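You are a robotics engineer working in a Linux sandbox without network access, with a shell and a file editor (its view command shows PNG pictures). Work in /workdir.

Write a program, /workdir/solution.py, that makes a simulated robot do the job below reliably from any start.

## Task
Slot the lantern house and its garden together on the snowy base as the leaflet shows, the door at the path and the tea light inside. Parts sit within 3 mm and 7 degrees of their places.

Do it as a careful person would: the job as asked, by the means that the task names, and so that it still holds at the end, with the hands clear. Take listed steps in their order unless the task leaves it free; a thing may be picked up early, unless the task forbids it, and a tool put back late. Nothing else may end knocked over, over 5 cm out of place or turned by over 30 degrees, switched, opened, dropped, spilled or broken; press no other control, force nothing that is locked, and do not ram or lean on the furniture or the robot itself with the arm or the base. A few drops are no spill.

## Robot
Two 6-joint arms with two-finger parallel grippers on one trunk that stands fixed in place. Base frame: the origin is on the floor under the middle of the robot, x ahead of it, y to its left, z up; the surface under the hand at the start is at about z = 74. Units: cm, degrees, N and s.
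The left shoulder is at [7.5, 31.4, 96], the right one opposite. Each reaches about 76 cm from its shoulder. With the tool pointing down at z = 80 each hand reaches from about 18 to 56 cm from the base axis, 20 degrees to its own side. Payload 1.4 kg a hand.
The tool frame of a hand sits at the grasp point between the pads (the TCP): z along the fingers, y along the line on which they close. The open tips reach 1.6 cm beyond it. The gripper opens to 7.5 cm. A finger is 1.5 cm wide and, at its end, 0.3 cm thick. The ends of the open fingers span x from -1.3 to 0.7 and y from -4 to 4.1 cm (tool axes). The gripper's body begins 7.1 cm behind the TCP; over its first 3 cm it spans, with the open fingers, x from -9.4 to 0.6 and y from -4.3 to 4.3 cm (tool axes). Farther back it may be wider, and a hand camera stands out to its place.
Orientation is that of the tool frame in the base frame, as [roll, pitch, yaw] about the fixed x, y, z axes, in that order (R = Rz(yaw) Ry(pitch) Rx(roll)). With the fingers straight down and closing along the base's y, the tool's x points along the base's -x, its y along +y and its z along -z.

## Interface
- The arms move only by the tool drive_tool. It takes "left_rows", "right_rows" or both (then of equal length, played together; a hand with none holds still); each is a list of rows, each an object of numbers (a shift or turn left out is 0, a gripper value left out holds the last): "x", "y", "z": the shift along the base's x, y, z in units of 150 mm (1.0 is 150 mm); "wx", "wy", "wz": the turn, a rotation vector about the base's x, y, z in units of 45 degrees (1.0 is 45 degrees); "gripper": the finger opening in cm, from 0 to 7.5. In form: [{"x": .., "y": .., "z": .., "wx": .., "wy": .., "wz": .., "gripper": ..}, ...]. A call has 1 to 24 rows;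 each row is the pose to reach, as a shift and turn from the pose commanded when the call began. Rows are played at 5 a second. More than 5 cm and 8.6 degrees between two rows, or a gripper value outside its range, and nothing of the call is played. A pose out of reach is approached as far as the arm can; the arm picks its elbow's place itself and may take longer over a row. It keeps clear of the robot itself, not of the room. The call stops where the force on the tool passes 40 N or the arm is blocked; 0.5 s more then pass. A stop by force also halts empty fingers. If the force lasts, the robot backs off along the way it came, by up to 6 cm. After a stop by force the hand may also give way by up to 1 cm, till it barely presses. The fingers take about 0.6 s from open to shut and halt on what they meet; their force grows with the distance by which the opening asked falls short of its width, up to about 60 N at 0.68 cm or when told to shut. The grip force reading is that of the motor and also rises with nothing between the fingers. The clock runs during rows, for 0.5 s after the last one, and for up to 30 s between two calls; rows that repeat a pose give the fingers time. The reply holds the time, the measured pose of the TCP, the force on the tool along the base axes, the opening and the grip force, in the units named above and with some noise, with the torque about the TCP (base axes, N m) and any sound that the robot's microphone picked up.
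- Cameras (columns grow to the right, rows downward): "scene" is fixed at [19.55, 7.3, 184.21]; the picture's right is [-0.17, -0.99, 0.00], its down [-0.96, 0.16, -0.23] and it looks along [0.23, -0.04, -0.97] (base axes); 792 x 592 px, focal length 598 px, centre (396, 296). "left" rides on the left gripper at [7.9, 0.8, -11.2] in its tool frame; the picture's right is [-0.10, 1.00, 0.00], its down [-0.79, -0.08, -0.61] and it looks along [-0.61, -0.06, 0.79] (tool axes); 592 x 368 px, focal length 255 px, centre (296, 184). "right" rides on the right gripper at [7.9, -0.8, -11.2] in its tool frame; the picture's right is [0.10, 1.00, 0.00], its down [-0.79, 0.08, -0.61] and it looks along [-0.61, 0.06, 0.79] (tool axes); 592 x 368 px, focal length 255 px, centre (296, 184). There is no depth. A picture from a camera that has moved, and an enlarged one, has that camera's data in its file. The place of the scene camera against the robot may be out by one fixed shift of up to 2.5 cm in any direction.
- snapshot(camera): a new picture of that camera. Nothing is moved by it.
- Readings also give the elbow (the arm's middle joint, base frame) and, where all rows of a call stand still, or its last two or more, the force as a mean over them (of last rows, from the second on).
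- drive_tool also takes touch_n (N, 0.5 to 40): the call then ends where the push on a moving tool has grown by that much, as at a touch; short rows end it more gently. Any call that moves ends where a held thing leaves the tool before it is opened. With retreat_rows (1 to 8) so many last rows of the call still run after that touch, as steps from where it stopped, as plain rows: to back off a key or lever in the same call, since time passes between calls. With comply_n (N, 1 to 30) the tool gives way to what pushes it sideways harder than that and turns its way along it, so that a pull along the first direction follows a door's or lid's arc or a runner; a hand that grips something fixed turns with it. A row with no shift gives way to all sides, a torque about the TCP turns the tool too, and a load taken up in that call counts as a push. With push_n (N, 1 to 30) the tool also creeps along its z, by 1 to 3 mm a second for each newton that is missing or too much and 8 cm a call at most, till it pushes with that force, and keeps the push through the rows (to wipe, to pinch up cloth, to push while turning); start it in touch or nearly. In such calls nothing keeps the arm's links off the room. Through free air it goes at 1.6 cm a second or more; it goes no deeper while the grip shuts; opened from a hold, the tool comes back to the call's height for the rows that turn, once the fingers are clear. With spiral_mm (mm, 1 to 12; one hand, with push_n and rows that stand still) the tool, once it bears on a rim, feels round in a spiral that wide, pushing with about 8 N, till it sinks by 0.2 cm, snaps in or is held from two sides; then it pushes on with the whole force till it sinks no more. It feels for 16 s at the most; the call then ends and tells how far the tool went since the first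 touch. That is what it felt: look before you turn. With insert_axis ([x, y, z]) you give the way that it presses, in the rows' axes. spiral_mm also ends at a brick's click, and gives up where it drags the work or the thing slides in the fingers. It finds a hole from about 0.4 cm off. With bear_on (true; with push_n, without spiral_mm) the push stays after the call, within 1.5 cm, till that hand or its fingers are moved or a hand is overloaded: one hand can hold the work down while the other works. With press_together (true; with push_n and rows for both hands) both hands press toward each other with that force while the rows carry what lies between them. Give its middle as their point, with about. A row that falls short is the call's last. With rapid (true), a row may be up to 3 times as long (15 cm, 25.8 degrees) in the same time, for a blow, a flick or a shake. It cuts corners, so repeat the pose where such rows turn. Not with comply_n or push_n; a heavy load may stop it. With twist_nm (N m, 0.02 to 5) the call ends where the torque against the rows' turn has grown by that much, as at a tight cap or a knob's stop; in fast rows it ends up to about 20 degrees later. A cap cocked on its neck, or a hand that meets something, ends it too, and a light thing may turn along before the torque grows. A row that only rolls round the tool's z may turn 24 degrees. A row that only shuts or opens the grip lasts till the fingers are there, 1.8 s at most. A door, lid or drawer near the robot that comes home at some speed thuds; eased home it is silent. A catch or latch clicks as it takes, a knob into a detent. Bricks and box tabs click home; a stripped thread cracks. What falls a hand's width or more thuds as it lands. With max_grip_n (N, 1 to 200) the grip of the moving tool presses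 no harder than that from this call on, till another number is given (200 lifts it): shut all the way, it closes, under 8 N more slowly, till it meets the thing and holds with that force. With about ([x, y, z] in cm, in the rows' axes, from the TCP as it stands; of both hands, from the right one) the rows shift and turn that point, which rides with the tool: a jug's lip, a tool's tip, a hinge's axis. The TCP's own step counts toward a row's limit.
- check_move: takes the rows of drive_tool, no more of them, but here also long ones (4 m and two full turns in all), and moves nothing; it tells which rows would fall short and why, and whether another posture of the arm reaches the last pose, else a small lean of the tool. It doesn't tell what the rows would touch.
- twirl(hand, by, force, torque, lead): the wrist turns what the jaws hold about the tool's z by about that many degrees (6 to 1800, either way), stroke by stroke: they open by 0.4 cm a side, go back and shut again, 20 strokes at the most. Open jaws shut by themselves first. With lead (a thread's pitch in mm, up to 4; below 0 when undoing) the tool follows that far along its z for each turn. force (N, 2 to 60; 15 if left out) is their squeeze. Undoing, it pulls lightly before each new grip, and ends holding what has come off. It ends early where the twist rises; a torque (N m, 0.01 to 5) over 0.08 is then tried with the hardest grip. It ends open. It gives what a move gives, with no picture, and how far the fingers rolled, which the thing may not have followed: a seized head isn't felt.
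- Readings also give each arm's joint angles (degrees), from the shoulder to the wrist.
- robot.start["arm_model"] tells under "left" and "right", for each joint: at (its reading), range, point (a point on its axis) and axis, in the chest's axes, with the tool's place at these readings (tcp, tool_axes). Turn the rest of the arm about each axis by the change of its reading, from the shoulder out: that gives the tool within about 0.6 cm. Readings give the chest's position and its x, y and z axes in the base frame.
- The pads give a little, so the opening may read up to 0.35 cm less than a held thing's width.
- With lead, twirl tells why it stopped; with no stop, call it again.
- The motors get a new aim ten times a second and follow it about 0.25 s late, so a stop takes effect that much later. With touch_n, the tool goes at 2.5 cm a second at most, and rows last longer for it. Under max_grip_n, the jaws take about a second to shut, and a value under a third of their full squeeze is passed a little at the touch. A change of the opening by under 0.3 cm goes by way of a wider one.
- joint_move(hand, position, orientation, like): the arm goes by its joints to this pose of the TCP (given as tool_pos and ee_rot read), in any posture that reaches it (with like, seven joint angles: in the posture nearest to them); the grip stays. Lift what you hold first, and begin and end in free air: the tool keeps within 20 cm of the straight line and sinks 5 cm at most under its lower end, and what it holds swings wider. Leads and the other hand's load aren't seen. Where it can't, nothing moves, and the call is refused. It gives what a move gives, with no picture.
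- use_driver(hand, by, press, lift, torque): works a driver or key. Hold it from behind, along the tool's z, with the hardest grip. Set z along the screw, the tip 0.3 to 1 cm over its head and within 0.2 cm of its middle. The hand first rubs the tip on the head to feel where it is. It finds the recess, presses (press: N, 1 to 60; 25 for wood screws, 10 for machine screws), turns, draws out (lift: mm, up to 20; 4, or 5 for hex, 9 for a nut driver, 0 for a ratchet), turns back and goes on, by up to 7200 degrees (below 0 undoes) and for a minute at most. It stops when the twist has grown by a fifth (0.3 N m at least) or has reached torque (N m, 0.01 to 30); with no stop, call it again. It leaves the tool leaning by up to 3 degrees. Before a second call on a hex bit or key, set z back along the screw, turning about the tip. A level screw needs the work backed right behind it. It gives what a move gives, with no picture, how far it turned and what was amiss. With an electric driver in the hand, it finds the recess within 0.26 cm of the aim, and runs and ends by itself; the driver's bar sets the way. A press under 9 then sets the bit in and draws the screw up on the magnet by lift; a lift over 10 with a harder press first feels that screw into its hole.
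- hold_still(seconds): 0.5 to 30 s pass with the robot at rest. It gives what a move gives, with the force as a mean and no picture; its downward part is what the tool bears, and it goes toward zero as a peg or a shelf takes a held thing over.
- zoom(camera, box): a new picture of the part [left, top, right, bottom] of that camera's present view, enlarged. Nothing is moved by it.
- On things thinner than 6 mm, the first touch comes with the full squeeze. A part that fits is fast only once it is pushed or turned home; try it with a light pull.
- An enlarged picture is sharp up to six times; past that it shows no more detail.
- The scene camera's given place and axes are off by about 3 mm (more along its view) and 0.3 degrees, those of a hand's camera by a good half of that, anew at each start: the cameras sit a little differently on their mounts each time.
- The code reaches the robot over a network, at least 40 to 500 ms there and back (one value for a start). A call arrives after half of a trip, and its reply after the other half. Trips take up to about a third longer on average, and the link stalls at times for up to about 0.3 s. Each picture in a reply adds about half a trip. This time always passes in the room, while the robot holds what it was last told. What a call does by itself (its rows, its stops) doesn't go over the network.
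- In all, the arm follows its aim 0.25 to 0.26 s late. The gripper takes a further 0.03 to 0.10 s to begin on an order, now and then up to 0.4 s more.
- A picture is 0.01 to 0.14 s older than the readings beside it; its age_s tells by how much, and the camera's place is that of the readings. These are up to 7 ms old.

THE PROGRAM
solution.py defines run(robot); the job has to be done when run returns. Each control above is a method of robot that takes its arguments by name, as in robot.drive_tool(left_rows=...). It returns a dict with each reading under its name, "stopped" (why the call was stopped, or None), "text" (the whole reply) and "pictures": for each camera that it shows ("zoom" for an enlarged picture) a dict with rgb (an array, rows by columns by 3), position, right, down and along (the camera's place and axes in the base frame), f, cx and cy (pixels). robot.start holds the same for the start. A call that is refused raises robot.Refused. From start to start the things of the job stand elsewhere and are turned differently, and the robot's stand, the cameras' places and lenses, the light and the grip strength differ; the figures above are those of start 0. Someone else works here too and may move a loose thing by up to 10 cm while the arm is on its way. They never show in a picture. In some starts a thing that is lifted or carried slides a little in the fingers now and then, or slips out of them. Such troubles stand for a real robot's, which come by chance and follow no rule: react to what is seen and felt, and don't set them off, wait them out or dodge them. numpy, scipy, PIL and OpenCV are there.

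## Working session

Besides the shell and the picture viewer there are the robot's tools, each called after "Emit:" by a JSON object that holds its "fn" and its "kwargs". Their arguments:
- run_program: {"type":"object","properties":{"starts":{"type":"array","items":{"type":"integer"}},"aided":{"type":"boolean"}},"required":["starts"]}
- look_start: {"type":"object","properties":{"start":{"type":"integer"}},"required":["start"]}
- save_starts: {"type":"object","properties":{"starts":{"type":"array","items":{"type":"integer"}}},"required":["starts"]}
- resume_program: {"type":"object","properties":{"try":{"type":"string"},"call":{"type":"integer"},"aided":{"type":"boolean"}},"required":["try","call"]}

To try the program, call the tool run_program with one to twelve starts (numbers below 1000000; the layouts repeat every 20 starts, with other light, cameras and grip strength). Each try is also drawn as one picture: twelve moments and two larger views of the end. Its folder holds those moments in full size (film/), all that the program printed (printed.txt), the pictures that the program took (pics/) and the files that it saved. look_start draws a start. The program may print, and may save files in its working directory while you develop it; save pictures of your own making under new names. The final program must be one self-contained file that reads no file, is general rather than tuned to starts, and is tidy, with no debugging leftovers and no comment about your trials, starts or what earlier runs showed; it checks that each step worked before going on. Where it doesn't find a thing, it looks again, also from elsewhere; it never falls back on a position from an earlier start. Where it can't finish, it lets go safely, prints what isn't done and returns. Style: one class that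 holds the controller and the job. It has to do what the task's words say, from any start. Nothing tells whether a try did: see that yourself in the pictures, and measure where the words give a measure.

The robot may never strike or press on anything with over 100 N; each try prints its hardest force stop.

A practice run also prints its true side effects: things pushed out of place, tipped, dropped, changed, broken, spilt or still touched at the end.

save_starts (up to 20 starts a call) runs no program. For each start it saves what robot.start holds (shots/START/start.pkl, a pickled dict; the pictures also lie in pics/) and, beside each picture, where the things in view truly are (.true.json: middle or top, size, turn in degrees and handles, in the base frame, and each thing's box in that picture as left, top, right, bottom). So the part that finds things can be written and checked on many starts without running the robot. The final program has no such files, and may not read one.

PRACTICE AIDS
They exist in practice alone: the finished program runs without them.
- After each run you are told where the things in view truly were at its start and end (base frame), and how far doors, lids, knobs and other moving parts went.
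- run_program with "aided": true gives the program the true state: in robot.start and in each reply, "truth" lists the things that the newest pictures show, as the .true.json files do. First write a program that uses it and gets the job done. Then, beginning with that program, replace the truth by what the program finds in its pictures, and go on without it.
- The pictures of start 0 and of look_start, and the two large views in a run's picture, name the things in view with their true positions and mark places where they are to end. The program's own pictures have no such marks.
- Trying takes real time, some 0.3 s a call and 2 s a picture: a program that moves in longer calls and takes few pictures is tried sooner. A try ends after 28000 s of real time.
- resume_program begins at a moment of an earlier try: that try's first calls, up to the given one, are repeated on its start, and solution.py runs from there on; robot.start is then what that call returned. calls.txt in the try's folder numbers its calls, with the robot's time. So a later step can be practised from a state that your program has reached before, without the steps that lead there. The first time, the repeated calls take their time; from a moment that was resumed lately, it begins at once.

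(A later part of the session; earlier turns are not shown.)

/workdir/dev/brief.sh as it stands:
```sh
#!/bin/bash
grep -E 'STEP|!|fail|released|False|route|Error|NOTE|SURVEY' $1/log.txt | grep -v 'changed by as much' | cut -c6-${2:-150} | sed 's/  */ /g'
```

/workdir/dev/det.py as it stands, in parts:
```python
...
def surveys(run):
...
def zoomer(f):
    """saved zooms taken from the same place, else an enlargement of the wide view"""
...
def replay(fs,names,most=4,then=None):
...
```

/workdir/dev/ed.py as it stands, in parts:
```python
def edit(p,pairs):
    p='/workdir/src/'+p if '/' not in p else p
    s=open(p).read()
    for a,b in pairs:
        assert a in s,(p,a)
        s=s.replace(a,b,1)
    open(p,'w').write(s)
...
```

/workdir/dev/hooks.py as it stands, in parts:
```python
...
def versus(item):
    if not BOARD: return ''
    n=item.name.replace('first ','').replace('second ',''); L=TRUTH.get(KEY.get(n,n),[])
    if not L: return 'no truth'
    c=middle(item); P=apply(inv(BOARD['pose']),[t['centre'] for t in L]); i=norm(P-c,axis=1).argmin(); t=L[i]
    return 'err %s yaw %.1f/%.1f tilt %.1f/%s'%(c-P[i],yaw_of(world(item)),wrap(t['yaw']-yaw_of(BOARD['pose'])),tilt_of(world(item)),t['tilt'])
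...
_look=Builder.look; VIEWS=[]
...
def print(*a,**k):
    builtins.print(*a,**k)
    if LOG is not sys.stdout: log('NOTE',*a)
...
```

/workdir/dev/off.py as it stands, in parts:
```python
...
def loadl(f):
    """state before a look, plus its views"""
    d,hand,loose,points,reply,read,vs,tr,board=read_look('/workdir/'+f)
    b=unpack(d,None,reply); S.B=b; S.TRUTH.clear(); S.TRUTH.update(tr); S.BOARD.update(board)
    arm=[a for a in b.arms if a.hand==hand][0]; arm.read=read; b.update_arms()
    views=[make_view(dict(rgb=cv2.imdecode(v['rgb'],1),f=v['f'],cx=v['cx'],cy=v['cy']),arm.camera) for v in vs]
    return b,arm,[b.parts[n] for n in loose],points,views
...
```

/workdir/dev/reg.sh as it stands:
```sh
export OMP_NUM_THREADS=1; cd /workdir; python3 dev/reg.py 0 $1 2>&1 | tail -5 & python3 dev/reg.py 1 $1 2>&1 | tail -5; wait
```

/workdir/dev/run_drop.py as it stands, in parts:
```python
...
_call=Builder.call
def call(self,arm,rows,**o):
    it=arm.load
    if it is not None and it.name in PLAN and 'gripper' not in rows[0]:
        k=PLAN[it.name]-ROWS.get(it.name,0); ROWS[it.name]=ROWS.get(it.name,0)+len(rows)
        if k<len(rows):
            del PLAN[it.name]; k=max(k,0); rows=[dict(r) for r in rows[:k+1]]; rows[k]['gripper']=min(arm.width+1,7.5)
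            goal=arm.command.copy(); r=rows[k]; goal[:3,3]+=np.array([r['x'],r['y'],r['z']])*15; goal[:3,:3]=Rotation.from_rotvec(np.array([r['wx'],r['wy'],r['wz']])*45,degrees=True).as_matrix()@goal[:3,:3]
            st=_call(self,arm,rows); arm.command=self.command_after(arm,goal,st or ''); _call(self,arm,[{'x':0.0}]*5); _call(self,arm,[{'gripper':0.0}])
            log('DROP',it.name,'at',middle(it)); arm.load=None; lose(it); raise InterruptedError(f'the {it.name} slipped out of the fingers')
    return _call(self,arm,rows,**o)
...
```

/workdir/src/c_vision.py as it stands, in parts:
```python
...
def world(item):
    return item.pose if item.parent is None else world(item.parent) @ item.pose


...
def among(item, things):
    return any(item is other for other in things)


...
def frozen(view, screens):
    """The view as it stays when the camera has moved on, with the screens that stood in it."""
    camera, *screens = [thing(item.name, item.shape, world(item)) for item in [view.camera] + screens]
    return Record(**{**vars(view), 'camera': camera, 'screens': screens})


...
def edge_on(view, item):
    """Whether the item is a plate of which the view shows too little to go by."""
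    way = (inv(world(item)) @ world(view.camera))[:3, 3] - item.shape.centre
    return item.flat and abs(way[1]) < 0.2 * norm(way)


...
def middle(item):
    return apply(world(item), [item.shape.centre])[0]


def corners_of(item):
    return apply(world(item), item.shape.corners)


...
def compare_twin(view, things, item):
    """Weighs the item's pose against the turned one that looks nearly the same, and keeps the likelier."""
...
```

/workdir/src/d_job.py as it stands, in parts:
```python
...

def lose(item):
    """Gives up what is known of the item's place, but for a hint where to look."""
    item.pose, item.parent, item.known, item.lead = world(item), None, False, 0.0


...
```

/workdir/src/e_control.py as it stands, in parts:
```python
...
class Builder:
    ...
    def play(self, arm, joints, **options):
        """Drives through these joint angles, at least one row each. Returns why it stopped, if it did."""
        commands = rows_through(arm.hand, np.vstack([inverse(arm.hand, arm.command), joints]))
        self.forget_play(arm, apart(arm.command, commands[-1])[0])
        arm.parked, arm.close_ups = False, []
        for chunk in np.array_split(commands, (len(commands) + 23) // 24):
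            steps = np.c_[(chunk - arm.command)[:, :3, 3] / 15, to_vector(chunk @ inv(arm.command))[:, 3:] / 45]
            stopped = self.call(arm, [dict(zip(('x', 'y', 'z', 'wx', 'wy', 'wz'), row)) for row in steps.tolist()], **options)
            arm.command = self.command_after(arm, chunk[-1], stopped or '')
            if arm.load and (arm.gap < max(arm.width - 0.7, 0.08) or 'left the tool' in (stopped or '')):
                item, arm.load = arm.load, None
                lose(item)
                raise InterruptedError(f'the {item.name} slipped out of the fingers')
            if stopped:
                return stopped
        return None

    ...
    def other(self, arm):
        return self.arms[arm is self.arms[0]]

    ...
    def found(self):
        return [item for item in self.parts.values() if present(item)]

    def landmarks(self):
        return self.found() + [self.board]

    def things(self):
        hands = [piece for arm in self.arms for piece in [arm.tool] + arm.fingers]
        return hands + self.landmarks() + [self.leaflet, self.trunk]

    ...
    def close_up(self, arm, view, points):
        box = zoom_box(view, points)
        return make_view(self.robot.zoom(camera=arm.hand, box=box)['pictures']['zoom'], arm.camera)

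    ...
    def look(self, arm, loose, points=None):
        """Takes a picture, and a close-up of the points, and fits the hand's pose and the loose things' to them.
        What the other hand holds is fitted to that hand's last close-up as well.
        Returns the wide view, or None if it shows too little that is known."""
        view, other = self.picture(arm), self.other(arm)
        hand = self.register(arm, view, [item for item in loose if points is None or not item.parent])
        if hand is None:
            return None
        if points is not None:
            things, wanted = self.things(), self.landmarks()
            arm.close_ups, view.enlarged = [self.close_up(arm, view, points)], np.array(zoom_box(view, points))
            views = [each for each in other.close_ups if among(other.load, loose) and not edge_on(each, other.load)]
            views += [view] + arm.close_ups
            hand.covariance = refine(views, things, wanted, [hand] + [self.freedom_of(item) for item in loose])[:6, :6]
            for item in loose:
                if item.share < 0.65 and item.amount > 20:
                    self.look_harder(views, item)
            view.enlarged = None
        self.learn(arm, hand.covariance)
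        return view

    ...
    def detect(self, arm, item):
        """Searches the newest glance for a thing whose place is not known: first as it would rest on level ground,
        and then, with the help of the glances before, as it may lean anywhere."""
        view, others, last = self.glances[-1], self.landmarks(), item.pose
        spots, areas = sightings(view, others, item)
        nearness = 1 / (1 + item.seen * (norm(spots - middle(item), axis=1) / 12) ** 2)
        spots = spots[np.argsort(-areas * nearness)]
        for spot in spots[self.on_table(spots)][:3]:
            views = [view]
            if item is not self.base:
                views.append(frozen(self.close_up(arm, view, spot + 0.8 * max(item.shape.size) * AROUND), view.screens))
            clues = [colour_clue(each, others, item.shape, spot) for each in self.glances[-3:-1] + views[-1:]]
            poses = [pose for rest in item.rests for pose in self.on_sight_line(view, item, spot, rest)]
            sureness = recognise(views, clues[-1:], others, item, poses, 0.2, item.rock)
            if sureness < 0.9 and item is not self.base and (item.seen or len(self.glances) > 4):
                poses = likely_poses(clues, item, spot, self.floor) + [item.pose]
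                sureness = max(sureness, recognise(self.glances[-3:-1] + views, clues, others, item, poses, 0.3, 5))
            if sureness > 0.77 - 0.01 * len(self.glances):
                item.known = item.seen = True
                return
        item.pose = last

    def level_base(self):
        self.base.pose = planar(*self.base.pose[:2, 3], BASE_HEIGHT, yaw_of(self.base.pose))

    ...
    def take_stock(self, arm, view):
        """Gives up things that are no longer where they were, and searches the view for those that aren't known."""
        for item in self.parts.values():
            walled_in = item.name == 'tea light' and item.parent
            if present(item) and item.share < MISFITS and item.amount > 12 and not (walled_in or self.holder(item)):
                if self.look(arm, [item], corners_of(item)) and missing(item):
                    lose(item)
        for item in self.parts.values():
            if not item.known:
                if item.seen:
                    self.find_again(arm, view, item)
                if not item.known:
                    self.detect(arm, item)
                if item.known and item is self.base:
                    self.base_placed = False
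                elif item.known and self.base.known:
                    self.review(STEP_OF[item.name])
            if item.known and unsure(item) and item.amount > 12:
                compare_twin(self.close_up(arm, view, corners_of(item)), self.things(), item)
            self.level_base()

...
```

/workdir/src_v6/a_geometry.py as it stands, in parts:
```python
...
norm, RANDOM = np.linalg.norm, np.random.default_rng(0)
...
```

```bash
cd /workdir && python3 - <<'E'
from dev.ed import *
edit('e_control.py',[
("if arm.load and (arm.gap < max(arm.width - 0.7, 0.08) or 'left the tool' in (stopped or '')):","if arm.load and (arm.gap < 0.08 or 'left the tool' in (stopped or '')):"),
("views = [each for each in other.close_ups if among(other.load, loose) and not edge_on(each, other.load)]\n            views += [view] + arm.close_ups",
 "views = other.close_ups * among(other.load, loose) + [view] + arm.close_ups"),
("            if sureness > 0.77 - 0.01 * len(self.glances):","            if sureness > 0.77 - 0.01 * len(self.glances) and not any(doubles(item, other) for other in self.found()):"),
])
edit('d_job.py',[
('''def lose(item):''','''def doubles(item, other):
    """Whether two things of one colour would be in the same place."""
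    parallel = abs(world(item)[:3, 1] @ world(other)[:3, 1]) > 0.9
    return parallel and item.colours == other.colours and norm(middle(item) - middle(other)) < 2


def lose(item):''')])
edit('/workdir/dev/run_drop.py',[("; _call(self,arm,[{'gripper':0.0}])","")])
E
git diff 2>/dev/null | head -0; sed -n '/def look(self/,/return view/p' src/e_control.py
```

```text
    def look(self, arm, loose, points=None):
        """Takes a picture, and a close-up of the points, and fits the hand's pose and the loose things' to them.
        What the other hand holds is fitted to that hand's last close-up as well.
        Returns the wide view, or None if it shows too little that is known."""
        view, other = self.picture(arm), self.other(arm)
        hand = self.register(arm, view, [item for item in loose if points is None or not item.parent])
        if hand is None:
            return None
        if points is not None:
            things, wanted = self.things(), self.landmarks()
            arm.close_ups, view.enlarged = [self.close_up(arm, view, points)], np.array(zoom_box(view, points))
            views = other.close_ups * among(other.load, loose) + [view] + arm.close_ups
            hand.covariance = refine(views, things, wanted, [hand] + [self.freedom_of(item) for item in loose])[:6, :6]
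            for item in loose:
                if item.share < 0.65 and item.amount > 20:
                    self.look_harder(views, item)
            view.enlarged = None
        self.learn(arm, hand.covariance)
        return view
```

```bash
cd /workdir && python3 - <<'E'
from dev.ed import *
edit('e_control.py',[
("views = other.close_ups * among(other.load, loose) + [view] + arm.close_ups",
"views = [each for each in other.close_ups if among(other.load, loose) and not edge_on(each, other.load)]\n            views += [view] + arm.close_ups"),
])
E
bash dev/make.sh; export OMP_NUM_THREADS=1; bash dev/reg.sh n4; python3 dev/regcmp.py n3 n4 | tail -14; FIRST=1 ONLY= python3 - <<'E' 2>&1 | grep "FOUND\|Error" | cut -c1-150
import sys; sys.path.insert(0,'/workdir')
from dev.det import *
for run in ['026_start89','026_start77']:
    why,fs=surveys(run)[0]
    replay(fs,['base','roof','chimney','tea light'],4)
E
```

```text
168 ok 168 168 board 0.921 0.921
hand diff [0. 0. 0. 0.]
base           91 share [0.92 0.92] err [0.05 0.05] diff max 0.00
tea light      26 share [0.689 0.689] err [0.112 0.112] diff max 0.00
gable          15 share [0.757 0.757] err [0.081 0.081] diff max 0.00
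door wall      20 share [0.882 0.882] err [0.072 0.072] diff max 0.00
window wall    14 share [0.903 0.903] err [0.043 0.043] diff max 0.00
roof           14 share [0.901 0.901] err [0.066 0.066] diff max 0.00
chimney        12 share [0.882 0.882] err [0.06 0.06] diff max 0.00
tabbed half    11 share [0.783 0.783] err [0.067 0.067] diff max 0.00
pointed half   3 share [0.943 0.943] err [0.058 0.058] diff max 0.00
snowman        2 share [0.719 0.719] err [0.091 0.091] diff max 0.00
fence          1 share [0.775 0.775] err [0.092 0.092] diff max 0.00
   FOUND start89/l013.pk base 1 err [-0.02 -0.19  0.05] yaw -91.8/87.5 tilt 0.0/0
   FOUND start89/l013.pk roof 1 err [-0.32  0.25  0.26] yaw 100.2/100.5 tilt 0.5/0
   FOUND start89/l013.pk chimney 1 err [-0.02 -0.04  0.11] yaw 153.3/-26.5 tilt 0.2/0
   FOUND start89/l013.pk tea light 1 err [-0.49 -0.07  0.33] yaw -1.8/109.5 tilt 0.5/0
   FOUND start77/l013.pk base 1 err [ 0.   -0.01  0.14] yaw 90.6/90.6 tilt 0.0/0
   FOUND start77/l024.pk roof 2 err [-0.41 -0.1   0.27] yaw 30.3/-149.4 tilt 5.3/6
   FOUND start77/l033.pk chimney 3 err [ 0.18 -0.03 -0.12] yaw 134.0/133.6 tilt 0.1/0
   FOUND start77/l033.pk tea light 3 err [-0.22  0.    0.35] yaw 0.9/32.6 tilt 0.2/0
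```

```bash
cd /workdir && export OMP_NUM_THREADS=1; python3 - <<'E' 2>&1 | grep -v "  look" | cut -c1-170 | head -30
import sys; sys.path.insert(0,'/workdir')
from dev.det import *
why,fs=surveys('026_start89')[0]
for f in fs[:3]:
    b,arm,loose,points,views=loadl(f)
    b.picture=lambda a:views[0]; v=S._look(b,arm,loose,None); b.close_up=zoomer(f)
    b.glances=[frozen(v,[e for e in b.things() if not among(e,b.landmarks())])]
    if not b.base.known: b.detect(arm,b.base)
    b.base.lead=0; print(f,b.base.share,b.base.amount)
    S.compare_twin(b.close_up(arm,v,corners_of(b.base)),b.things(),b.base); b.level_base(); print(S.versus(b.base))
E
```

```text
   2 c0   recognise base 1 [8.69 1.33 1.35] 0.64/75 sure 0.84 err [-0.02 -0.19  0.05] yaw -91.8/87.5 tilt 0.0/0 0.7s
runs/026_start89/l013.pk 0.6449149793191893 75.01984786285395
   2 c0    (fake zoom)
   3 c0   twin base lead 239 0.64/372 err [-0.25  0.02  0.25] yaw 87.9/87.5 tilt 0.4/0
err [-0.26  0.02  0.05] yaw 87.9/87.5 tilt 0.0/0
runs/026_start89/l021.pk 0.975853077280756 21.8067528675071
   4 c0    (fake zoom)
   4 c0   twin base lead 16 0.65/106 err [-0.35 -0.28  0.14] yaw 87.9/87.5 tilt 0.5/0
err [-0.35 -0.28  0.05] yaw 87.9/87.5 tilt 0.0/0
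runs/026_start89/l024.pk 0.6887928409321705 139.78690462691543
   5 c0    (fake zoom)
   5 c0   twin base lead 381 0.77/517 err [-0.22  0.05  0.27] yaw 87.8/87.5 tilt 0.1/0
err [-0.22  0.04  0.05] yaw 87.8/87.5 tilt 0.0/0
```

Emit:
{"fn": "run_program", "kwargs": {"starts": [100,101,104,109,112,113,114,115,116,117,118,119], "aided": true}}

```text
start 100: the program ran to its end; ended at 1132 s after 605 calls; force stops 0; side effects: none; picture: runs/027_start100/film.png
truly, at the start (base frame, cm): snowy base middle [55.8, 13.0, 76.2], turned -102.0 degrees; battery tea light middle [65.5, 37.3, 76.3], turned -38.0 degrees; door wall middle [37.5, 33.5, 78.2], turned -90.0 degrees; window wall middle [43.0, 33.5, 78.2], turned -90.0 degrees; gable wall middle [40.5, -4.5, 79.5], turned 0.0 degrees; gable wall middle [40.5, -9.7, 79.5], turned 0.0 degrees; folded roof middle [37.7, -22.7, 77.9], turned 98.0 degrees; chimney middle [67.6, -13.5, 75.3], turned -64.0 degrees; tabbed tree half middle [48.5, 38.0, 78.8], turned -90.0 degrees; pointed tree half middle [38.5, -15.2, 79.0], turned 0.0 degrees; tabbed tree half middle [48.5, 29.5, 78.8], turned -90.0 degrees; pointed tree half middle [47.0, -15.2, 79.0], turned 0.0 degrees; picket fence middle [54.5, 37.5, 76.8], turned -90.0 degrees; snowman middle [54.5, 29.0, 78.1], turned -90.0 degrees
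truly, at the end (base frame, cm): snowy base middle [41.0, 10.6, 76.2], turned 136.0 degrees; door wall middle [41.3, 10.9, 79.4], turned 136.0 degrees; window wall middle [37.4, 6.9, 79.4], turned 136.0 degrees; gable wall middle [41.9, 6.4, 81.7], turned 46.0 degrees; gable wall middle [36.8, 11.4, 81.7], turned 46.0 degrees; folded roof middle [39.4, 8.9, 85.1], turned 136.0 degrees; chimney middle [67.6, -13.5, 75.3], turned -64.0 degrees; tabbed tree half middle [48.5, 38.0, 78.8], turned -90.0 degrees; pointed tree half middle [38.5, -15.2, 79.0], turned 0.0 degrees; tabbed tree half middle [48.5, 29.5, 78.8], turned -90.0 degrees; pointed tree half middle [47.0, -15.2, 79.0], turned 0.0 degrees; picket fence middle [54.5, 37.5, 76.8], turned -90.0 degrees; snowman middle [54.5, 29.0, 78.1], turned -90.0 degrees
the tea light slipped out of the fingers; looking round
no hand can bring the chimney to its place; looking round
no hand can bring the chimney to its place; looking round
no hand can bring the chimney to its place; looking round
no hand can bring the chimney to its place; looking round
no hand can bring the chimney to its place; looking round
no hand can bring the chimney to its place; looking round
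no hand can bring the chimney to its place; looking round
no hand can bring the chimney to its place; looking round
no hand can bring the chimney to its place; looking round
Stopping: there was no headway
Not in place: chimney, first tabbed half, second tabbed half, first pointed half, second pointed half, snowman, fence

start 101: the program ran to its end; ended at 1048 s after 758 calls; force stops 0; side effects: none; picture: runs/027_start101/film.png
truly, at the start (base frame, cm): snowy base middle [47.6, -0.2, 76.2], turned 177.0 degrees; battery tea light middle [61.5, 29.2, 76.3], turned 117.0 degrees; door wall middle [33.4, 24.3, 78.2], turned -91.0 degrees; window wall middle [38.9, 24.3, 78.2], turned -91.0 degrees; gable wall middle [35.9, -13.7, 79.5], turned -1.0 degrees; gable wall middle [35.8, -18.9, 79.5], turned -1.0 degrees; folded roof middle [52.0, -25.3, 78.3], turned 92.0 degrees; chimney middle [56.1, 11.8, 76.9], turned 30.0 degrees; tabbed tree half middle [44.4, 28.7, 78.8], turned -91.0 degrees; pointed tree half middle [33.8, -24.4, 79.0], turned -1.0 degrees; tabbed tree half middle [44.3, 20.2, 78.8], turned -91.0 degrees; pointed tree half middle [42.3, -24.5, 79.0], turned -1.0 degrees; picket fence middle [50.4, 28.1, 76.8], turned -91.0 degrees; snowman middle [50.3, 19.7, 78.1], turned -91.0 degrees
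truly, at the end (base frame, cm): snowy base middle [36.8, 2.4, 76.2], turned 120.0 degrees; battery tea light middle [34.7, 1.1, 78.8], turned 61.0 degrees; door wall middle [37.1, 2.6, 79.4], turned -60.0 degrees; window wall middle [32.3, -0.2, 79.4], turned -60.0 degrees; gable wall middle [36.5, -2.0, 81.7], turned 30.0 degrees; gable wall middle [32.9, 4.3, 81.7], turned 30.0 degrees; folded roof middle [34.7, 1.1, 85.1], turned 120.0 degrees; chimney middle [33.8, 2.8, 87.7], turned -60.0 degrees; tabbed tree half middle [33.8, 10.2, 80.0], turned -61.0 degrees; pointed tree half middle [33.8, 10.3, 81.2], turned 30.0 degrees; tabbed tree half middle [37.9, -6.5, 80.0], turned -60.0 degrees; pointed tree half middle [37.9, -6.5, 81.2], turned 29.0 degrees; picket fence middle [44.5, 0.7, 78.1], turned -60.0 degrees; snowman middle [40.2, 7.8, 79.3], turned 120.0 degrees
The lantern house and its garden are built.

start 104: the program ran to its end; ended at 1141 s after 825 calls; force stops 0; side effects: none; picture: runs/027_start104/film.png
truly, at the start (base frame, cm): snowy base middle [43.5, 9.4, 76.2], turned 94.0 degrees; battery tea light middle [58.0, 12.1, 76.6], turned -76.0 degrees; door wall middle [36.2, 29.3, 78.2], turned -91.0 degrees; window wall middle [41.7, 29.2, 78.2], turned -91.0 degrees; gable wall middle [38.4, -8.8, 79.5], turned -1.0 degrees; gable wall middle [38.3, -14.0, 79.5], turned -1.0 degrees; folded roof middle [44.1, -28.6, 77.9], turned -127.0 degrees; chimney middle [58.6, 18.1, 76.9], turned -43.0 degrees; tabbed tree half middle [47.3, 33.6, 78.8], turned -91.0 degrees; pointed tree half middle [36.2, -19.4, 79.0], turned -1.0 degrees; tabbed tree half middle [47.1, 25.1, 78.8], turned -91.0 degrees;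 pointed tree half middle [44.7, -19.6, 79.0], turned -1.0 degrees; picket fence middle [53.3, 32.9, 76.8], turned -91.0 degrees; snowman middle [53.1, 24.5, 78.1], turned -91.0 degrees; teal project board middle [47.7, 7.5, 74.9], turned -91.0 degrees
truly, at the end (base frame, cm): snowy base middle [39.5, 7.7, 76.2], turned 119.0 degrees; battery tea light middle [37.4, 6.5, 78.8], turned -95.0 degrees; door wall middle [39.8, 7.8, 79.4], turned -61.0 degrees; window wall middle [34.9, 5.1, 79.4], turned 119.0 degrees; gable wall middle [39.1, 3.3, 81.7], turned 29.0 degrees; gable wall middle [35.7, 9.7, 81.7], turned 29.0 degrees; folded roof middle [37.4, 6.6, 85.1], turned 119.0 degrees; chimney middle [36.4, 8.3, 87.7], turned -61.0 degrees; tabbed tree half middle [36.6, 15.6, 80.0], turned 119.0 degrees; pointed tree half middle [36.6, 15.6, 81.2], turned 29.0 degrees; tabbed tree half middle [40.4, -1.2, 80.0], turned -61.0 degrees; pointed tree half middle [40.4, -1.2, 81.2], turned 29.0 degrees; picket fence middle [47.1, 5.9, 78.1], turned 119.0 degrees; snowman middle [43.0, 13.0, 79.3], turned 119.0 degrees
the chimney is not where it was; looking round
The lantern house and its garden are built.

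start 109: the program ran to its end; ended at 2560 s after 1202 calls; force stops 0; side effects: lantern roof on the floor; picture: runs/027_start109/film.png
truly, at the start (base frame, cm): snowy base middle [62.0, 10.7, 76.2], turned 91.0 degrees; battery tea light middle [64.4, 37.6, 76.6], turned 113.0 degrees; door wall middle [40.1, 29.4, 78.2], turned -86.0 degrees; window wall middle [45.6, 29.7, 78.2], turned -86.0 degrees; gable wall middle [45.4, -8.3, 79.5], turned 4.0 degrees; gable wall middle [45.8, -13.5, 79.5], turned 4.0 degrees; folded roof middle [63.8, -10.9, 78.3], turned 104.0 degrees; chimney middle [44.8, 20.5, 76.9], turned -23.0 degrees; tabbed tree half middle [50.8, 34.6, 78.8], turned -86.0 degrees; pointed tree half middle [44.1, -19.2, 79.0], turned 4.0 degrees; tabbed tree half middle [51.3, 26.1, 78.8], turned -86.0 degrees; pointed tree half middle [52.6, -18.6, 79.0], turned 4.0 degrees; picket fence middle [56.8, 34.4, 76.8], turned -86.0 degrees; snowman middle [57.3, 26.0, 78.1], turned -86.0 degrees
truly, at the end (base frame, cm): snowy base middle [47.5, 10.4, 76.2], turned -57.0 degrees; battery tea light middle [49.7, 11.8, 78.8], turned 123.0 degrees; door wall middle [47.3, 10.3, 79.4], turned -56.0 degrees; window wall middle [52.0, 13.4, 79.4], turned -56.0 degrees; gable wall middle [47.7, 14.9, 81.7], turned 34.0 degrees; gable wall middle [51.7, 8.8, 81.7], turned 34.0 degrees; folded roof middle [30.3, 0.6, 4.7], turned -167.0 degrees; chimney middle [43.5, 9.6, 79.1], turned -135.0 degrees; tabbed tree half middle [50.8, 34.6, 78.8], turned -86.0 degrees; pointed tree half middle [44.1, -19.2, 79.0], turned 4.0 degrees; tabbed tree half middle [51.3, 26.1, 78.8], turned -86.0 degrees; pointed tree half middle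 [52.6, -18.6, 79.0], turned 4.0 degrees; picket fence middle [56.8, 34.4, 76.8], turned -86.0 degrees; snowman middle [57.3, 26.0, 78.1], turned -86.0 degrees
the left camera did not find its bearings; looking round
the roof was not found; looking round
the roof was not found; looking round
the roof was not found; looking round
the roof was not found; looking round
the roof was not found; looking round
the roof was not found; looking round
the roof was not found; looking round
the roof is not where it was; looking round
Stopping: there was no headway
Not in place: roof, chimney, first tabbed half, second tabbed half, first pointed half, second pointed half, snowman, fence

start 112: the program ran to its end; ended at 1189 s after 842 calls; force stops 0; side effects: none; picture: runs/027_start112/film.png
truly, at the start (base frame, cm): snowy base middle [35.5, 0.3, 76.2], turned 172.0 degrees; battery tea light middle [52.9, 18.5, 76.6], turned 173.0 degrees; door wall middle [28.8, 27.0, 78.2], turned -95.0 degrees; window wall middle [34.3, 26.6, 78.2], turned -95.0 degrees; gable wall middle [28.6, -11.1, 79.5], turned -5.0 degrees; gable wall middle [28.1, -16.3, 79.5], turned -5.0 degrees; folded roof middle [45.8, -18.6, 78.3], turned -95.0 degrees; chimney middle [24.6, -29.3, 75.3], turned 174.0 degrees; tabbed tree half middle [40.2, 30.6, 78.8], turned -95.0 degrees; pointed tree half middle [25.7, -21.6, 79.0], turned -5.0 degrees; tabbed tree half middle [39.4, 22.1, 78.8], turned -95.0 degrees; pointed tree half middle [34.1, -22.3, 79.0], turned -5.0 degrees; picket fence middle [46.1, 29.6, 76.8], turned -95.0 degrees; snowman middle [45.4, 21.1, 78.1], turned -95.0 degrees; teal project board middle [38.9, 4.6, 74.9], turned -95.0 degrees
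truly, at the end (base frame, cm): snowy base middle [35.5, 0.3, 76.2], turned 172.0 degrees; battery tea light middle [35.2, -2.2, 78.8], turned 139.0 degrees; door wall middle [35.6, 0.5, 79.4], turned -8.0 degrees; window wall middle [34.7, -5.0, 79.4], turned -8.0 degrees; gable wall middle [38.7, -2.8, 81.7], turned 82.0 degrees; gable wall middle [31.6, -1.8, 81.7], turned 82.0 degrees; folded roof middle [35.1, -2.3, 85.2], turned 172.0 degrees; chimney middle [33.1, -2.0, 87.7], turned -8.0 degrees; tabbed tree half middle [43.1, -4.4, 80.0], turned -8.0 degrees; pointed tree half middle [43.2, -4.4, 81.2], turned 82.0 degrees; picket fence middle [41.5, 5.2, 78.1], turned 172.0 degrees; snowman middle [33.3, 6.2, 79.3], turned 171.0 degrees
The lantern house and its garden are built.

start 113: the program ran to its end; ended at 1032 s after 824 calls; force stops 0; side effects: none; picture: runs/027_start113/film.png
truly, at the start (base frame, cm): snowy base middle [52.7, 0.4, 76.2], turned 135.0 degrees; battery tea light middle [63.6, 26.8, 76.6], turned -144.0 degrees; door wall middle [37.5, 23.5, 78.2], turned -90.0 degrees; window wall middle [43.0, 23.5, 78.2], turned -90.0 degrees; gable wall middle [40.5, -14.5, 79.5], turned 0.0 degrees; gable wall middle [40.5, -19.7, 79.5], turned 0.0 degrees; folded roof middle [43.7, -32.3, 78.0], turned -92.0 degrees; chimney middle [36.3, -7.7, 76.9], turned -38.0 degrees; tabbed tree half middle [48.5, 28.0, 78.8], turned -90.0 degrees; pointed tree half middle [38.5, -25.2, 79.0], turned 0.0 degrees; tabbed tree half middle [48.5, 19.5, 78.8], turned -90.0 degrees; pointed tree half middle [47.0, -25.2, 79.0], turned 0.0 degrees; picket fence middle [54.5, 27.5, 76.8], turned -90.0 degrees; snowman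 middle [54.5, 19.0, 78.1], turned -90.0 degrees
truly, at the end (base frame, cm): snowy base middle [41.3, 3.3, 76.2], turned 134.0 degrees; battery tea light middle [39.6, 1.6, 78.8], turned -119.0 degrees; door wall middle [41.6, 3.5, 79.4], turned -46.0 degrees; window wall middle [37.6, -0.4, 79.4], turned -46.0 degrees; gable wall middle [42.1, -1.0, 81.7], turned 44.0 degrees; gable wall middle [37.1, 4.2, 81.7], turned 44.0 degrees; folded roof middle [39.6, 1.6, 85.1], turned 134.0 degrees; chimney middle [38.2, 3.1, 87.7], turned -46.0 degrees; tabbed tree half middle [36.5, 10.2, 80.0], turned -46.0 degrees; pointed tree half middle [36.5, 10.2, 81.2], turned 44.0 degrees; tabbed tree half middle [44.6, -5.0, 80.0], turned -46.0 degrees; pointed tree half middle [44.6, -5.0, 81.2], turned 44.0 degrees; picket fence middle [49.1, 3.6, 78.1], turned -46.0 degrees; snowman middle [43.3, 9.4, 79.3], turned 134.0 degrees
the roof is not where it was; looking round
The lantern house and its garden are built.

start 114: the program ran to its end; ended at 1575 s after 949 calls; force stops 0; side effects: none; picture: runs/027_start114/film.png
truly, at the start (base frame, cm): snowy base middle [50.7, 1.9, 76.2], turned 115.0 degrees; battery tea light middle [61.0, 26.7, 76.2], turned -100.0 degrees; door wall middle [32.5, 23.5, 78.2], turned -90.0 degrees; window wall middle [38.0, 23.5, 78.2], turned -90.0 degrees; gable wall middle [35.5, -14.5, 79.5], turned 0.0 degrees; gable wall middle [35.5, -19.7, 79.5], turned 0.0 degrees; folded roof middle [60.3, -26.5, 77.9], turned -15.0 degrees; chimney middle [38.6, -32.5, 75.3], turned -162.0 degrees; tabbed tree half middle [43.5, 28.0, 78.8], turned -90.0 degrees; pointed tree half middle [33.5, -25.2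, 79.0], turned 0.0 degrees; tabbed tree half middle [43.5, 19.5, 78.8], turned -90.0 degrees; pointed tree half middle [42.0, -25.2, 79.0], turned 0.0 degrees; picket fence middle [49.5, 27.5, 76.8], turned -90.0 degrees; snowman middle [49.5, 19.0, 78.1], turned -90.0 degrees; teal project board middle [44.5, 2.0, 74.9], turned -90.0 degrees
truly, at the end (base frame, cm): snowy base middle [33.7, 0.7, 76.2], turned 177.0 degrees; battery tea light middle [33.7, -1.8, 78.8], turned -124.0 degrees; door wall middle [33.7, 1.0, 79.4], turned 178.0 degrees; window wall middle [33.4, -4.6, 79.4], turned -2.0 degrees; gable wall middle [37.2, -2.0, 81.7], turned 87.0 degrees; gable wall middle [30.0, -1.7, 81.7], turned 87.0 degrees; folded roof middle [33.6, -1.8, 85.2], turned 178.0 degrees; chimney middle [31.6, -1.7, 87.7], turned -2.0 degrees; tabbed tree half middle [25.6, 2.3, 80.0], turned 177.0 degrees; pointed tree half middle [25.6, 2.4, 81.2], turned 87.0 degrees; tabbed tree half middle [41.8, -3.2, 80.0], turned -3.0 degrees; pointed tree half middle [41.8, -3.3, 81.2], turned 87.0 degrees; picket fence middle [39.2, 6.2, 78.1], turned 177.0 degrees; snowman middle [31.1, 6.4, 79.3], turned 177.0 degrees
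the left camera did not find its bearings; looking round
The lantern house and its garden are built.

start 115: the program ran to its end; ended at 1172 s after 799 calls; force stops 0; side effects: none; picture: runs/027_start115/film.png
truly, at the start (base frame, cm): snowy base middle [38.5, 7.0, 76.2], turned -90.0 degrees; battery tea light middle [51.9, 14.7, 76.6], turned 177.0 degrees; door wall middle [27.5, 28.5, 78.2], turned -90.0 degrees; window wall middle [33.0, 28.5, 78.2], turned -90.0 degrees; gable wall middle [30.5, -9.5, 79.5], turned 0.0 degrees; gable wall middle [30.5, -14.7, 79.5], turned 0.0 degrees; folded roof middle [42.5, -12.6, 78.3], turned -95.0 degrees; chimney middle [50.5, 8.7, 76.9], turned -32.0 degrees; tabbed tree half middle [38.5, 33.0, 78.8], turned -90.0 degrees; pointed tree half middle [28.5, -20.2, 79.0], turned 0.0 degrees; tabbed tree half middle [38.5, 24.5, 78.8], turned -90.0 degrees; pointed tree half middle [37.0, -20.2, 79.0], turned 0.0 degrees; picket fence middle [44.5, 32.5, 76.8], turned -90.0 degrees; snowman middle [44.5, 24.0, 78.1], turned -90.0 degrees; teal project board middle [39.5, 7.0, 74.9], turned -90.0 degrees
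truly, at the end (base frame, cm): snowy base middle [37.6, 1.3, 76.2], turned -30.0 degrees; battery tea light middle [38.9, 3.4, 78.8], turned 104.0 degrees; door wall middle [37.4, 1.0, 79.4], turned 150.0 degrees; gable wall middle [35.7, 5.2, 81.7], turned 60.0 degrees; gable wall middle [41.9, 1.6, 81.7], turned 60.0 degrees; folded roof middle [38.8, 3.4, 85.1], turned -30.0 degrees; chimney middle [40.6, 2.4, 87.7], turned -30.0 degrees; tabbed tree half middle [44.1, -3.9, 80.0], turned 150.0 degrees; pointed tree half middle [44.1, -3.9, 81.2], turned 60.0 degrees; tabbed tree half middle [32.1, 8.5, 80.0], turned -30.0 degrees; pointed tree half middle [32.1, 8.5, 81.2], turned 60.0 degrees; picket fence middle [30.2, -1.1, 78.1], turned 150.0 degrees; snowman middle [37.4, -5.0, 79.3], turned -30.0 degrees
The lantern house and its garden are built.

start 116: the program ran to its end; ended at 1151 s after 733 calls; force stops 0; side effects: none; picture: runs/027_start116/film.png
truly, at the start (base frame, cm): snowy base middle [39.5, 6.3, 76.2], turned -175.0 degrees; battery tea light middle [57.1, 26.8, 76.6], turned -151.0 degrees; door wall middle [32.5, 28.5, 78.2], turned -90.0 degrees; window wall middle [38.0, 28.5, 78.2], turned -90.0 degrees; gable wall middle [35.5, -9.5, 79.5], turned 0.0 degrees; gable wall middle [35.5, -14.7, 79.5], turned 0.0 degrees; folded roof middle [56.3, -24.3, 77.9], turned -159.0 degrees; chimney middle [58.4, 5.0, 76.9], turned -79.0 degrees; tabbed tree half middle [43.5, 33.0, 78.8], turned -90.0 degrees; pointed tree half middle [33.5, -20.2, 79.0], turned 0.0 degrees; tabbed tree half middle [43.5, 24.5, 78.8], turned -90.0 degrees; pointed tree half middle [42.0, -20.2, 79.0], turned 0.0 degrees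; picket fence middle [49.5, 32.5, 76.8], turned -90.0 degrees; snowman middle [49.5, 24.0, 78.1], turned -90.0 degrees; teal project board middle [44.5, 7.0, 74.9], turned -90.0 degrees
truly, at the end (base frame, cm): snowy base middle [39.5, 6.3, 76.2], turned -175.0 degrees; battery tea light middle [39.7, 3.8, 78.8], turned 156.0 degrees; door wall middle [39.5, 6.6, 79.4], turned 5.0 degrees; window wall middle [40.0, 1.0, 79.4], turned 5.0 degrees; gable wall middle [43.3, 4.1, 81.7], turned -85.0 degrees; gable wall middle [36.1, 3.5, 81.7], turned 95.0 degrees; folded roof middle [39.7, 3.8, 85.1], turned -175.0 degrees; chimney middle [37.7, 3.6, 87.7], turned 5.0 degrees; tabbed tree half middle [31.2, 6.8, 80.0], turned -175.0 degrees; pointed tree half middle [31.2, 6.8, 81.2], turned 95.0 degrees; tabbed tree half middle [48.0, 3.5, 80.0], turned 5.0 degrees; pointed tree half middle [48.0, 3.6, 81.2], turned 95.0 degrees; picket fence middle [44.1, 12.5, 78.1], turned -175.0 degrees; snowman middle [36.0, 11.6, 79.3], turned -175.0 degrees
The lantern house and its garden are built.

start 117: the program ran to its end; ended at 1358 s after 876 calls; force stops 0; side effects: none; picture: runs/027_start117/film.png
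truly, at the start (base frame, cm): snowy base middle [52.1, 9.0, 76.2], turned 93.0 degrees; battery tea light middle [64.0, 22.3, 76.6], turned 35.0 degrees; door wall middle [40.3, 33.4, 78.2], turned -88.0 degrees; window wall middle [45.8, 33.6, 78.2], turned -88.0 degrees; gable wall middle [44.9, -4.4, 79.5], turned 2.0 degrees; gable wall middle [45.1, -9.6, 79.5], turned 2.0 degrees; folded roof middle [63.0, -17.6, 77.9], turned -147.0 degrees; chimney middle [70.7, 7.1, 76.0], turned 136.0 degrees; tabbed tree half middle [51.2, 38.4, 78.8], turned -88.0 degrees; pointed tree half middle [43.3, -15.2, 79.0], turned 2.0 degrees; tabbed tree half middle [51.5, 29.9, 78.8], turned -88.0 degrees; pointed tree half middle [51.8, -14.9, 79.0], turned 2.0 degrees; picket fence middle [57.2, 38.1, 76.8], turned -88.0 degrees; snowman middle [57.5, 29.6, 78.1], turned -88.0 degrees
truly, at the end (base frame, cm): snowy base middle [45.2, 12.2, 76.2], turned 93.0 degrees; battery tea light middle [42.8, 12.1, 78.8], turned -6.0 degrees; door wall middle [45.5, 12.2, 79.4], turned 93.0 degrees; window wall middle [39.9, 11.9, 79.4], turned 93.0 degrees; gable wall middle [42.9, 8.5, 81.7], turned 3.0 degrees; gable wall middle [42.6, 15.6, 81.7], turned 3.0 degrees; folded roof middle [42.7, 12.0, 85.2], turned 93.0 degrees; chimney middle [42.6, 14.0, 87.7], turned 93.0 degrees; tabbed tree half middle [46.0, 20.5, 80.0], turned 93.0 degrees; pointed tree half middle [46.0, 20.5, 81.2], turned 3.0 degrees; tabbed tree half middle [42.1, 3.7, 80.0], turned -86.0 degrees; pointed tree half middle [42.1, 3.7, 81.2], turned 4.0 degrees; picket fence middle [51.3, 7.3, 78.1], turned 93.0 degrees; snowman middle [50.6, 15.5, 79.3], turned 93.0 degrees
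The lantern house and its garden are built.

start 118: the program ran to its end; ended at 1467 s after 880 calls; force stops 0; side effects: none; picture: runs/027_start118/film.png
truly, at the start (base frame, cm): snowy base middle [48.5, 2.0, 76.2], turned -90.0 degrees; battery tea light middle [60.9, 26.4, 76.6], turned 73.0 degrees; door wall middle [37.5, 23.5, 78.2], turned -90.0 degrees; window wall middle [43.0, 23.5, 78.2], turned -90.0 degrees; gable wall middle [40.5, -14.5, 79.5], turned 0.0 degrees; gable wall middle [40.5, -19.7, 79.5], turned 0.0 degrees; folded roof middle [50.2, -32.9, 77.9], turned 8.0 degrees; chimney middle [36.3, -4.8, 76.9], turned -152.0 degrees; tabbed tree half middle [48.5, 28.0, 78.8], turned -90.0 degrees; pointed tree half middle [38.5, -25.2, 79.0], turned 0.0 degrees; tabbed tree half middle [48.5, 19.5, 78.8], turned -90.0 degrees; pointed tree half middle [47.0, -25.2, 79.0], turned 0.0 degrees; picket fence middle [54.5, 27.5, 76.8], turned -90.0 degrees; snowman middle [54.5, 19.0, 78.1], turned -90.0 degrees; teal project board middle [49.5, 2.0, 74.9], turned -90.0 degrees
truly, at the end (base frame, cm): snowy base middle [40.9, 3.8, 76.2], turned 105.0 degrees; battery tea light middle [38.6, 3.1, 78.8], turned 66.0 degrees; door wall middle [41.2, 3.8, 79.4], turned -75.0 degrees; window wall middle [35.8, 2.4, 79.4], turned -75.0 degrees; gable wall middle [39.5, -0.3, 81.7], turned 15.0 degrees; gable wall middle [37.7, 6.6, 81.7], turned 14.0 degrees; folded roof middle [38.5, 3.2, 85.1], turned 104.0 degrees; chimney middle [38.0, 5.2, 87.7], turned -76.0 degrees; tabbed tree half middle [40.0, 12.2, 80.0], turned -75.0 degrees; pointed tree half middle [40.0, 12.2, 81.2], turned 15.0 degrees; tabbed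 tree half middle [39.7, -5.2, 80.0], turned -75.0 degrees; pointed tree half middle [39.8, -5.2, 81.2], turned 15.0 degrees; picket fence middle [47.9, 0.2, 78.1], turned -75.0 degrees; snowman middle [45.6, 8.1, 79.3], turned 105.0 degrees
the roof slipped out of the fingers; looking round
The lantern house and its garden are built.

start 119: the program ran to its end; ended at 1027 s after 822 calls; force stops 0; side effects: none; picture: runs/027_start119/film.png
truly, at the start (base frame, cm): snowy base middle [37.7, 4.6, 76.2], turned -16.0 degrees; battery tea light middle [43.6, 26.4, 76.6], turned 68.0 degrees; door wall middle [22.5, 28.5, 78.2], turned -90.0 degrees; window wall middle [28.0, 28.5, 78.2], turned -90.0 degrees; gable wall middle [25.5, -9.5, 79.5], turned 0.0 degrees; gable wall middle [25.5, -14.7, 79.5], turned 0.0 degrees; folded roof middle [45.0, -20.9, 78.3], turned 32.0 degrees; chimney middle [35.1, 19.3, 76.9], turned -82.0 degrees; tabbed tree half middle [33.5, 33.0, 78.8], turned -90.0 degrees; pointed tree half middle [23.5, -20.2, 79.0], turned 0.0 degrees; tabbed tree half middle [33.5, 24.5, 78.8], turned -90.0 degrees; pointed tree half middle [32.0, -20.2, 79.0], turned 0.0 degrees; picket fence middle [39.5, 32.5, 76.8], turned -90.0 degrees; snowman middle [39.5, 24.0, 78.1], turned -90.0 degrees; teal project board middle [34.5, 7.0, 74.9], turned -90.0 degrees; lantern house leaflet middle [68.1, 3.7, 87.3], turned -78.0 degrees
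truly, at the end (base frame, cm): snowy base middle [34.3, 1.6, 76.2], turned 0.0 degrees; battery tea light middle [34.4, 4.1, 78.8], turned 40.0 degrees; door wall middle [34.4, 1.3, 79.4], turned 0.0 degrees; window wall middle [34.4, 6.9, 79.4], turned 0.0 degrees; gable wall middle [30.8, 4.1, 81.7], turned 90.0 degrees; gable wall middle [38.0, 4.1, 81.7], turned 90.0 degrees; folded roof middle [34.4, 4.1, 85.2], turned 0.0 degrees; chimney middle [36.4, 4.1, 87.7], turned 0.0 degrees; tabbed tree half middle [42.7, 0.4, 80.0], turned -180.0 degrees; pointed tree half middle [42.7, 0.4, 81.2], turned 90.0 degrees; tabbed tree half middle [26.0, 5.1, 80.0], turned 0.0 degrees; pointed tree half middle [26.0, 5.1, 81.2], turned 91.0 degrees; picket fence middle [29.1, -4.2, 78.1], turned -180.0 degrees; snowman middle [37.3, -3.9, 79.3], turned 0.0 degrees
The lantern house and its garden are built.
```

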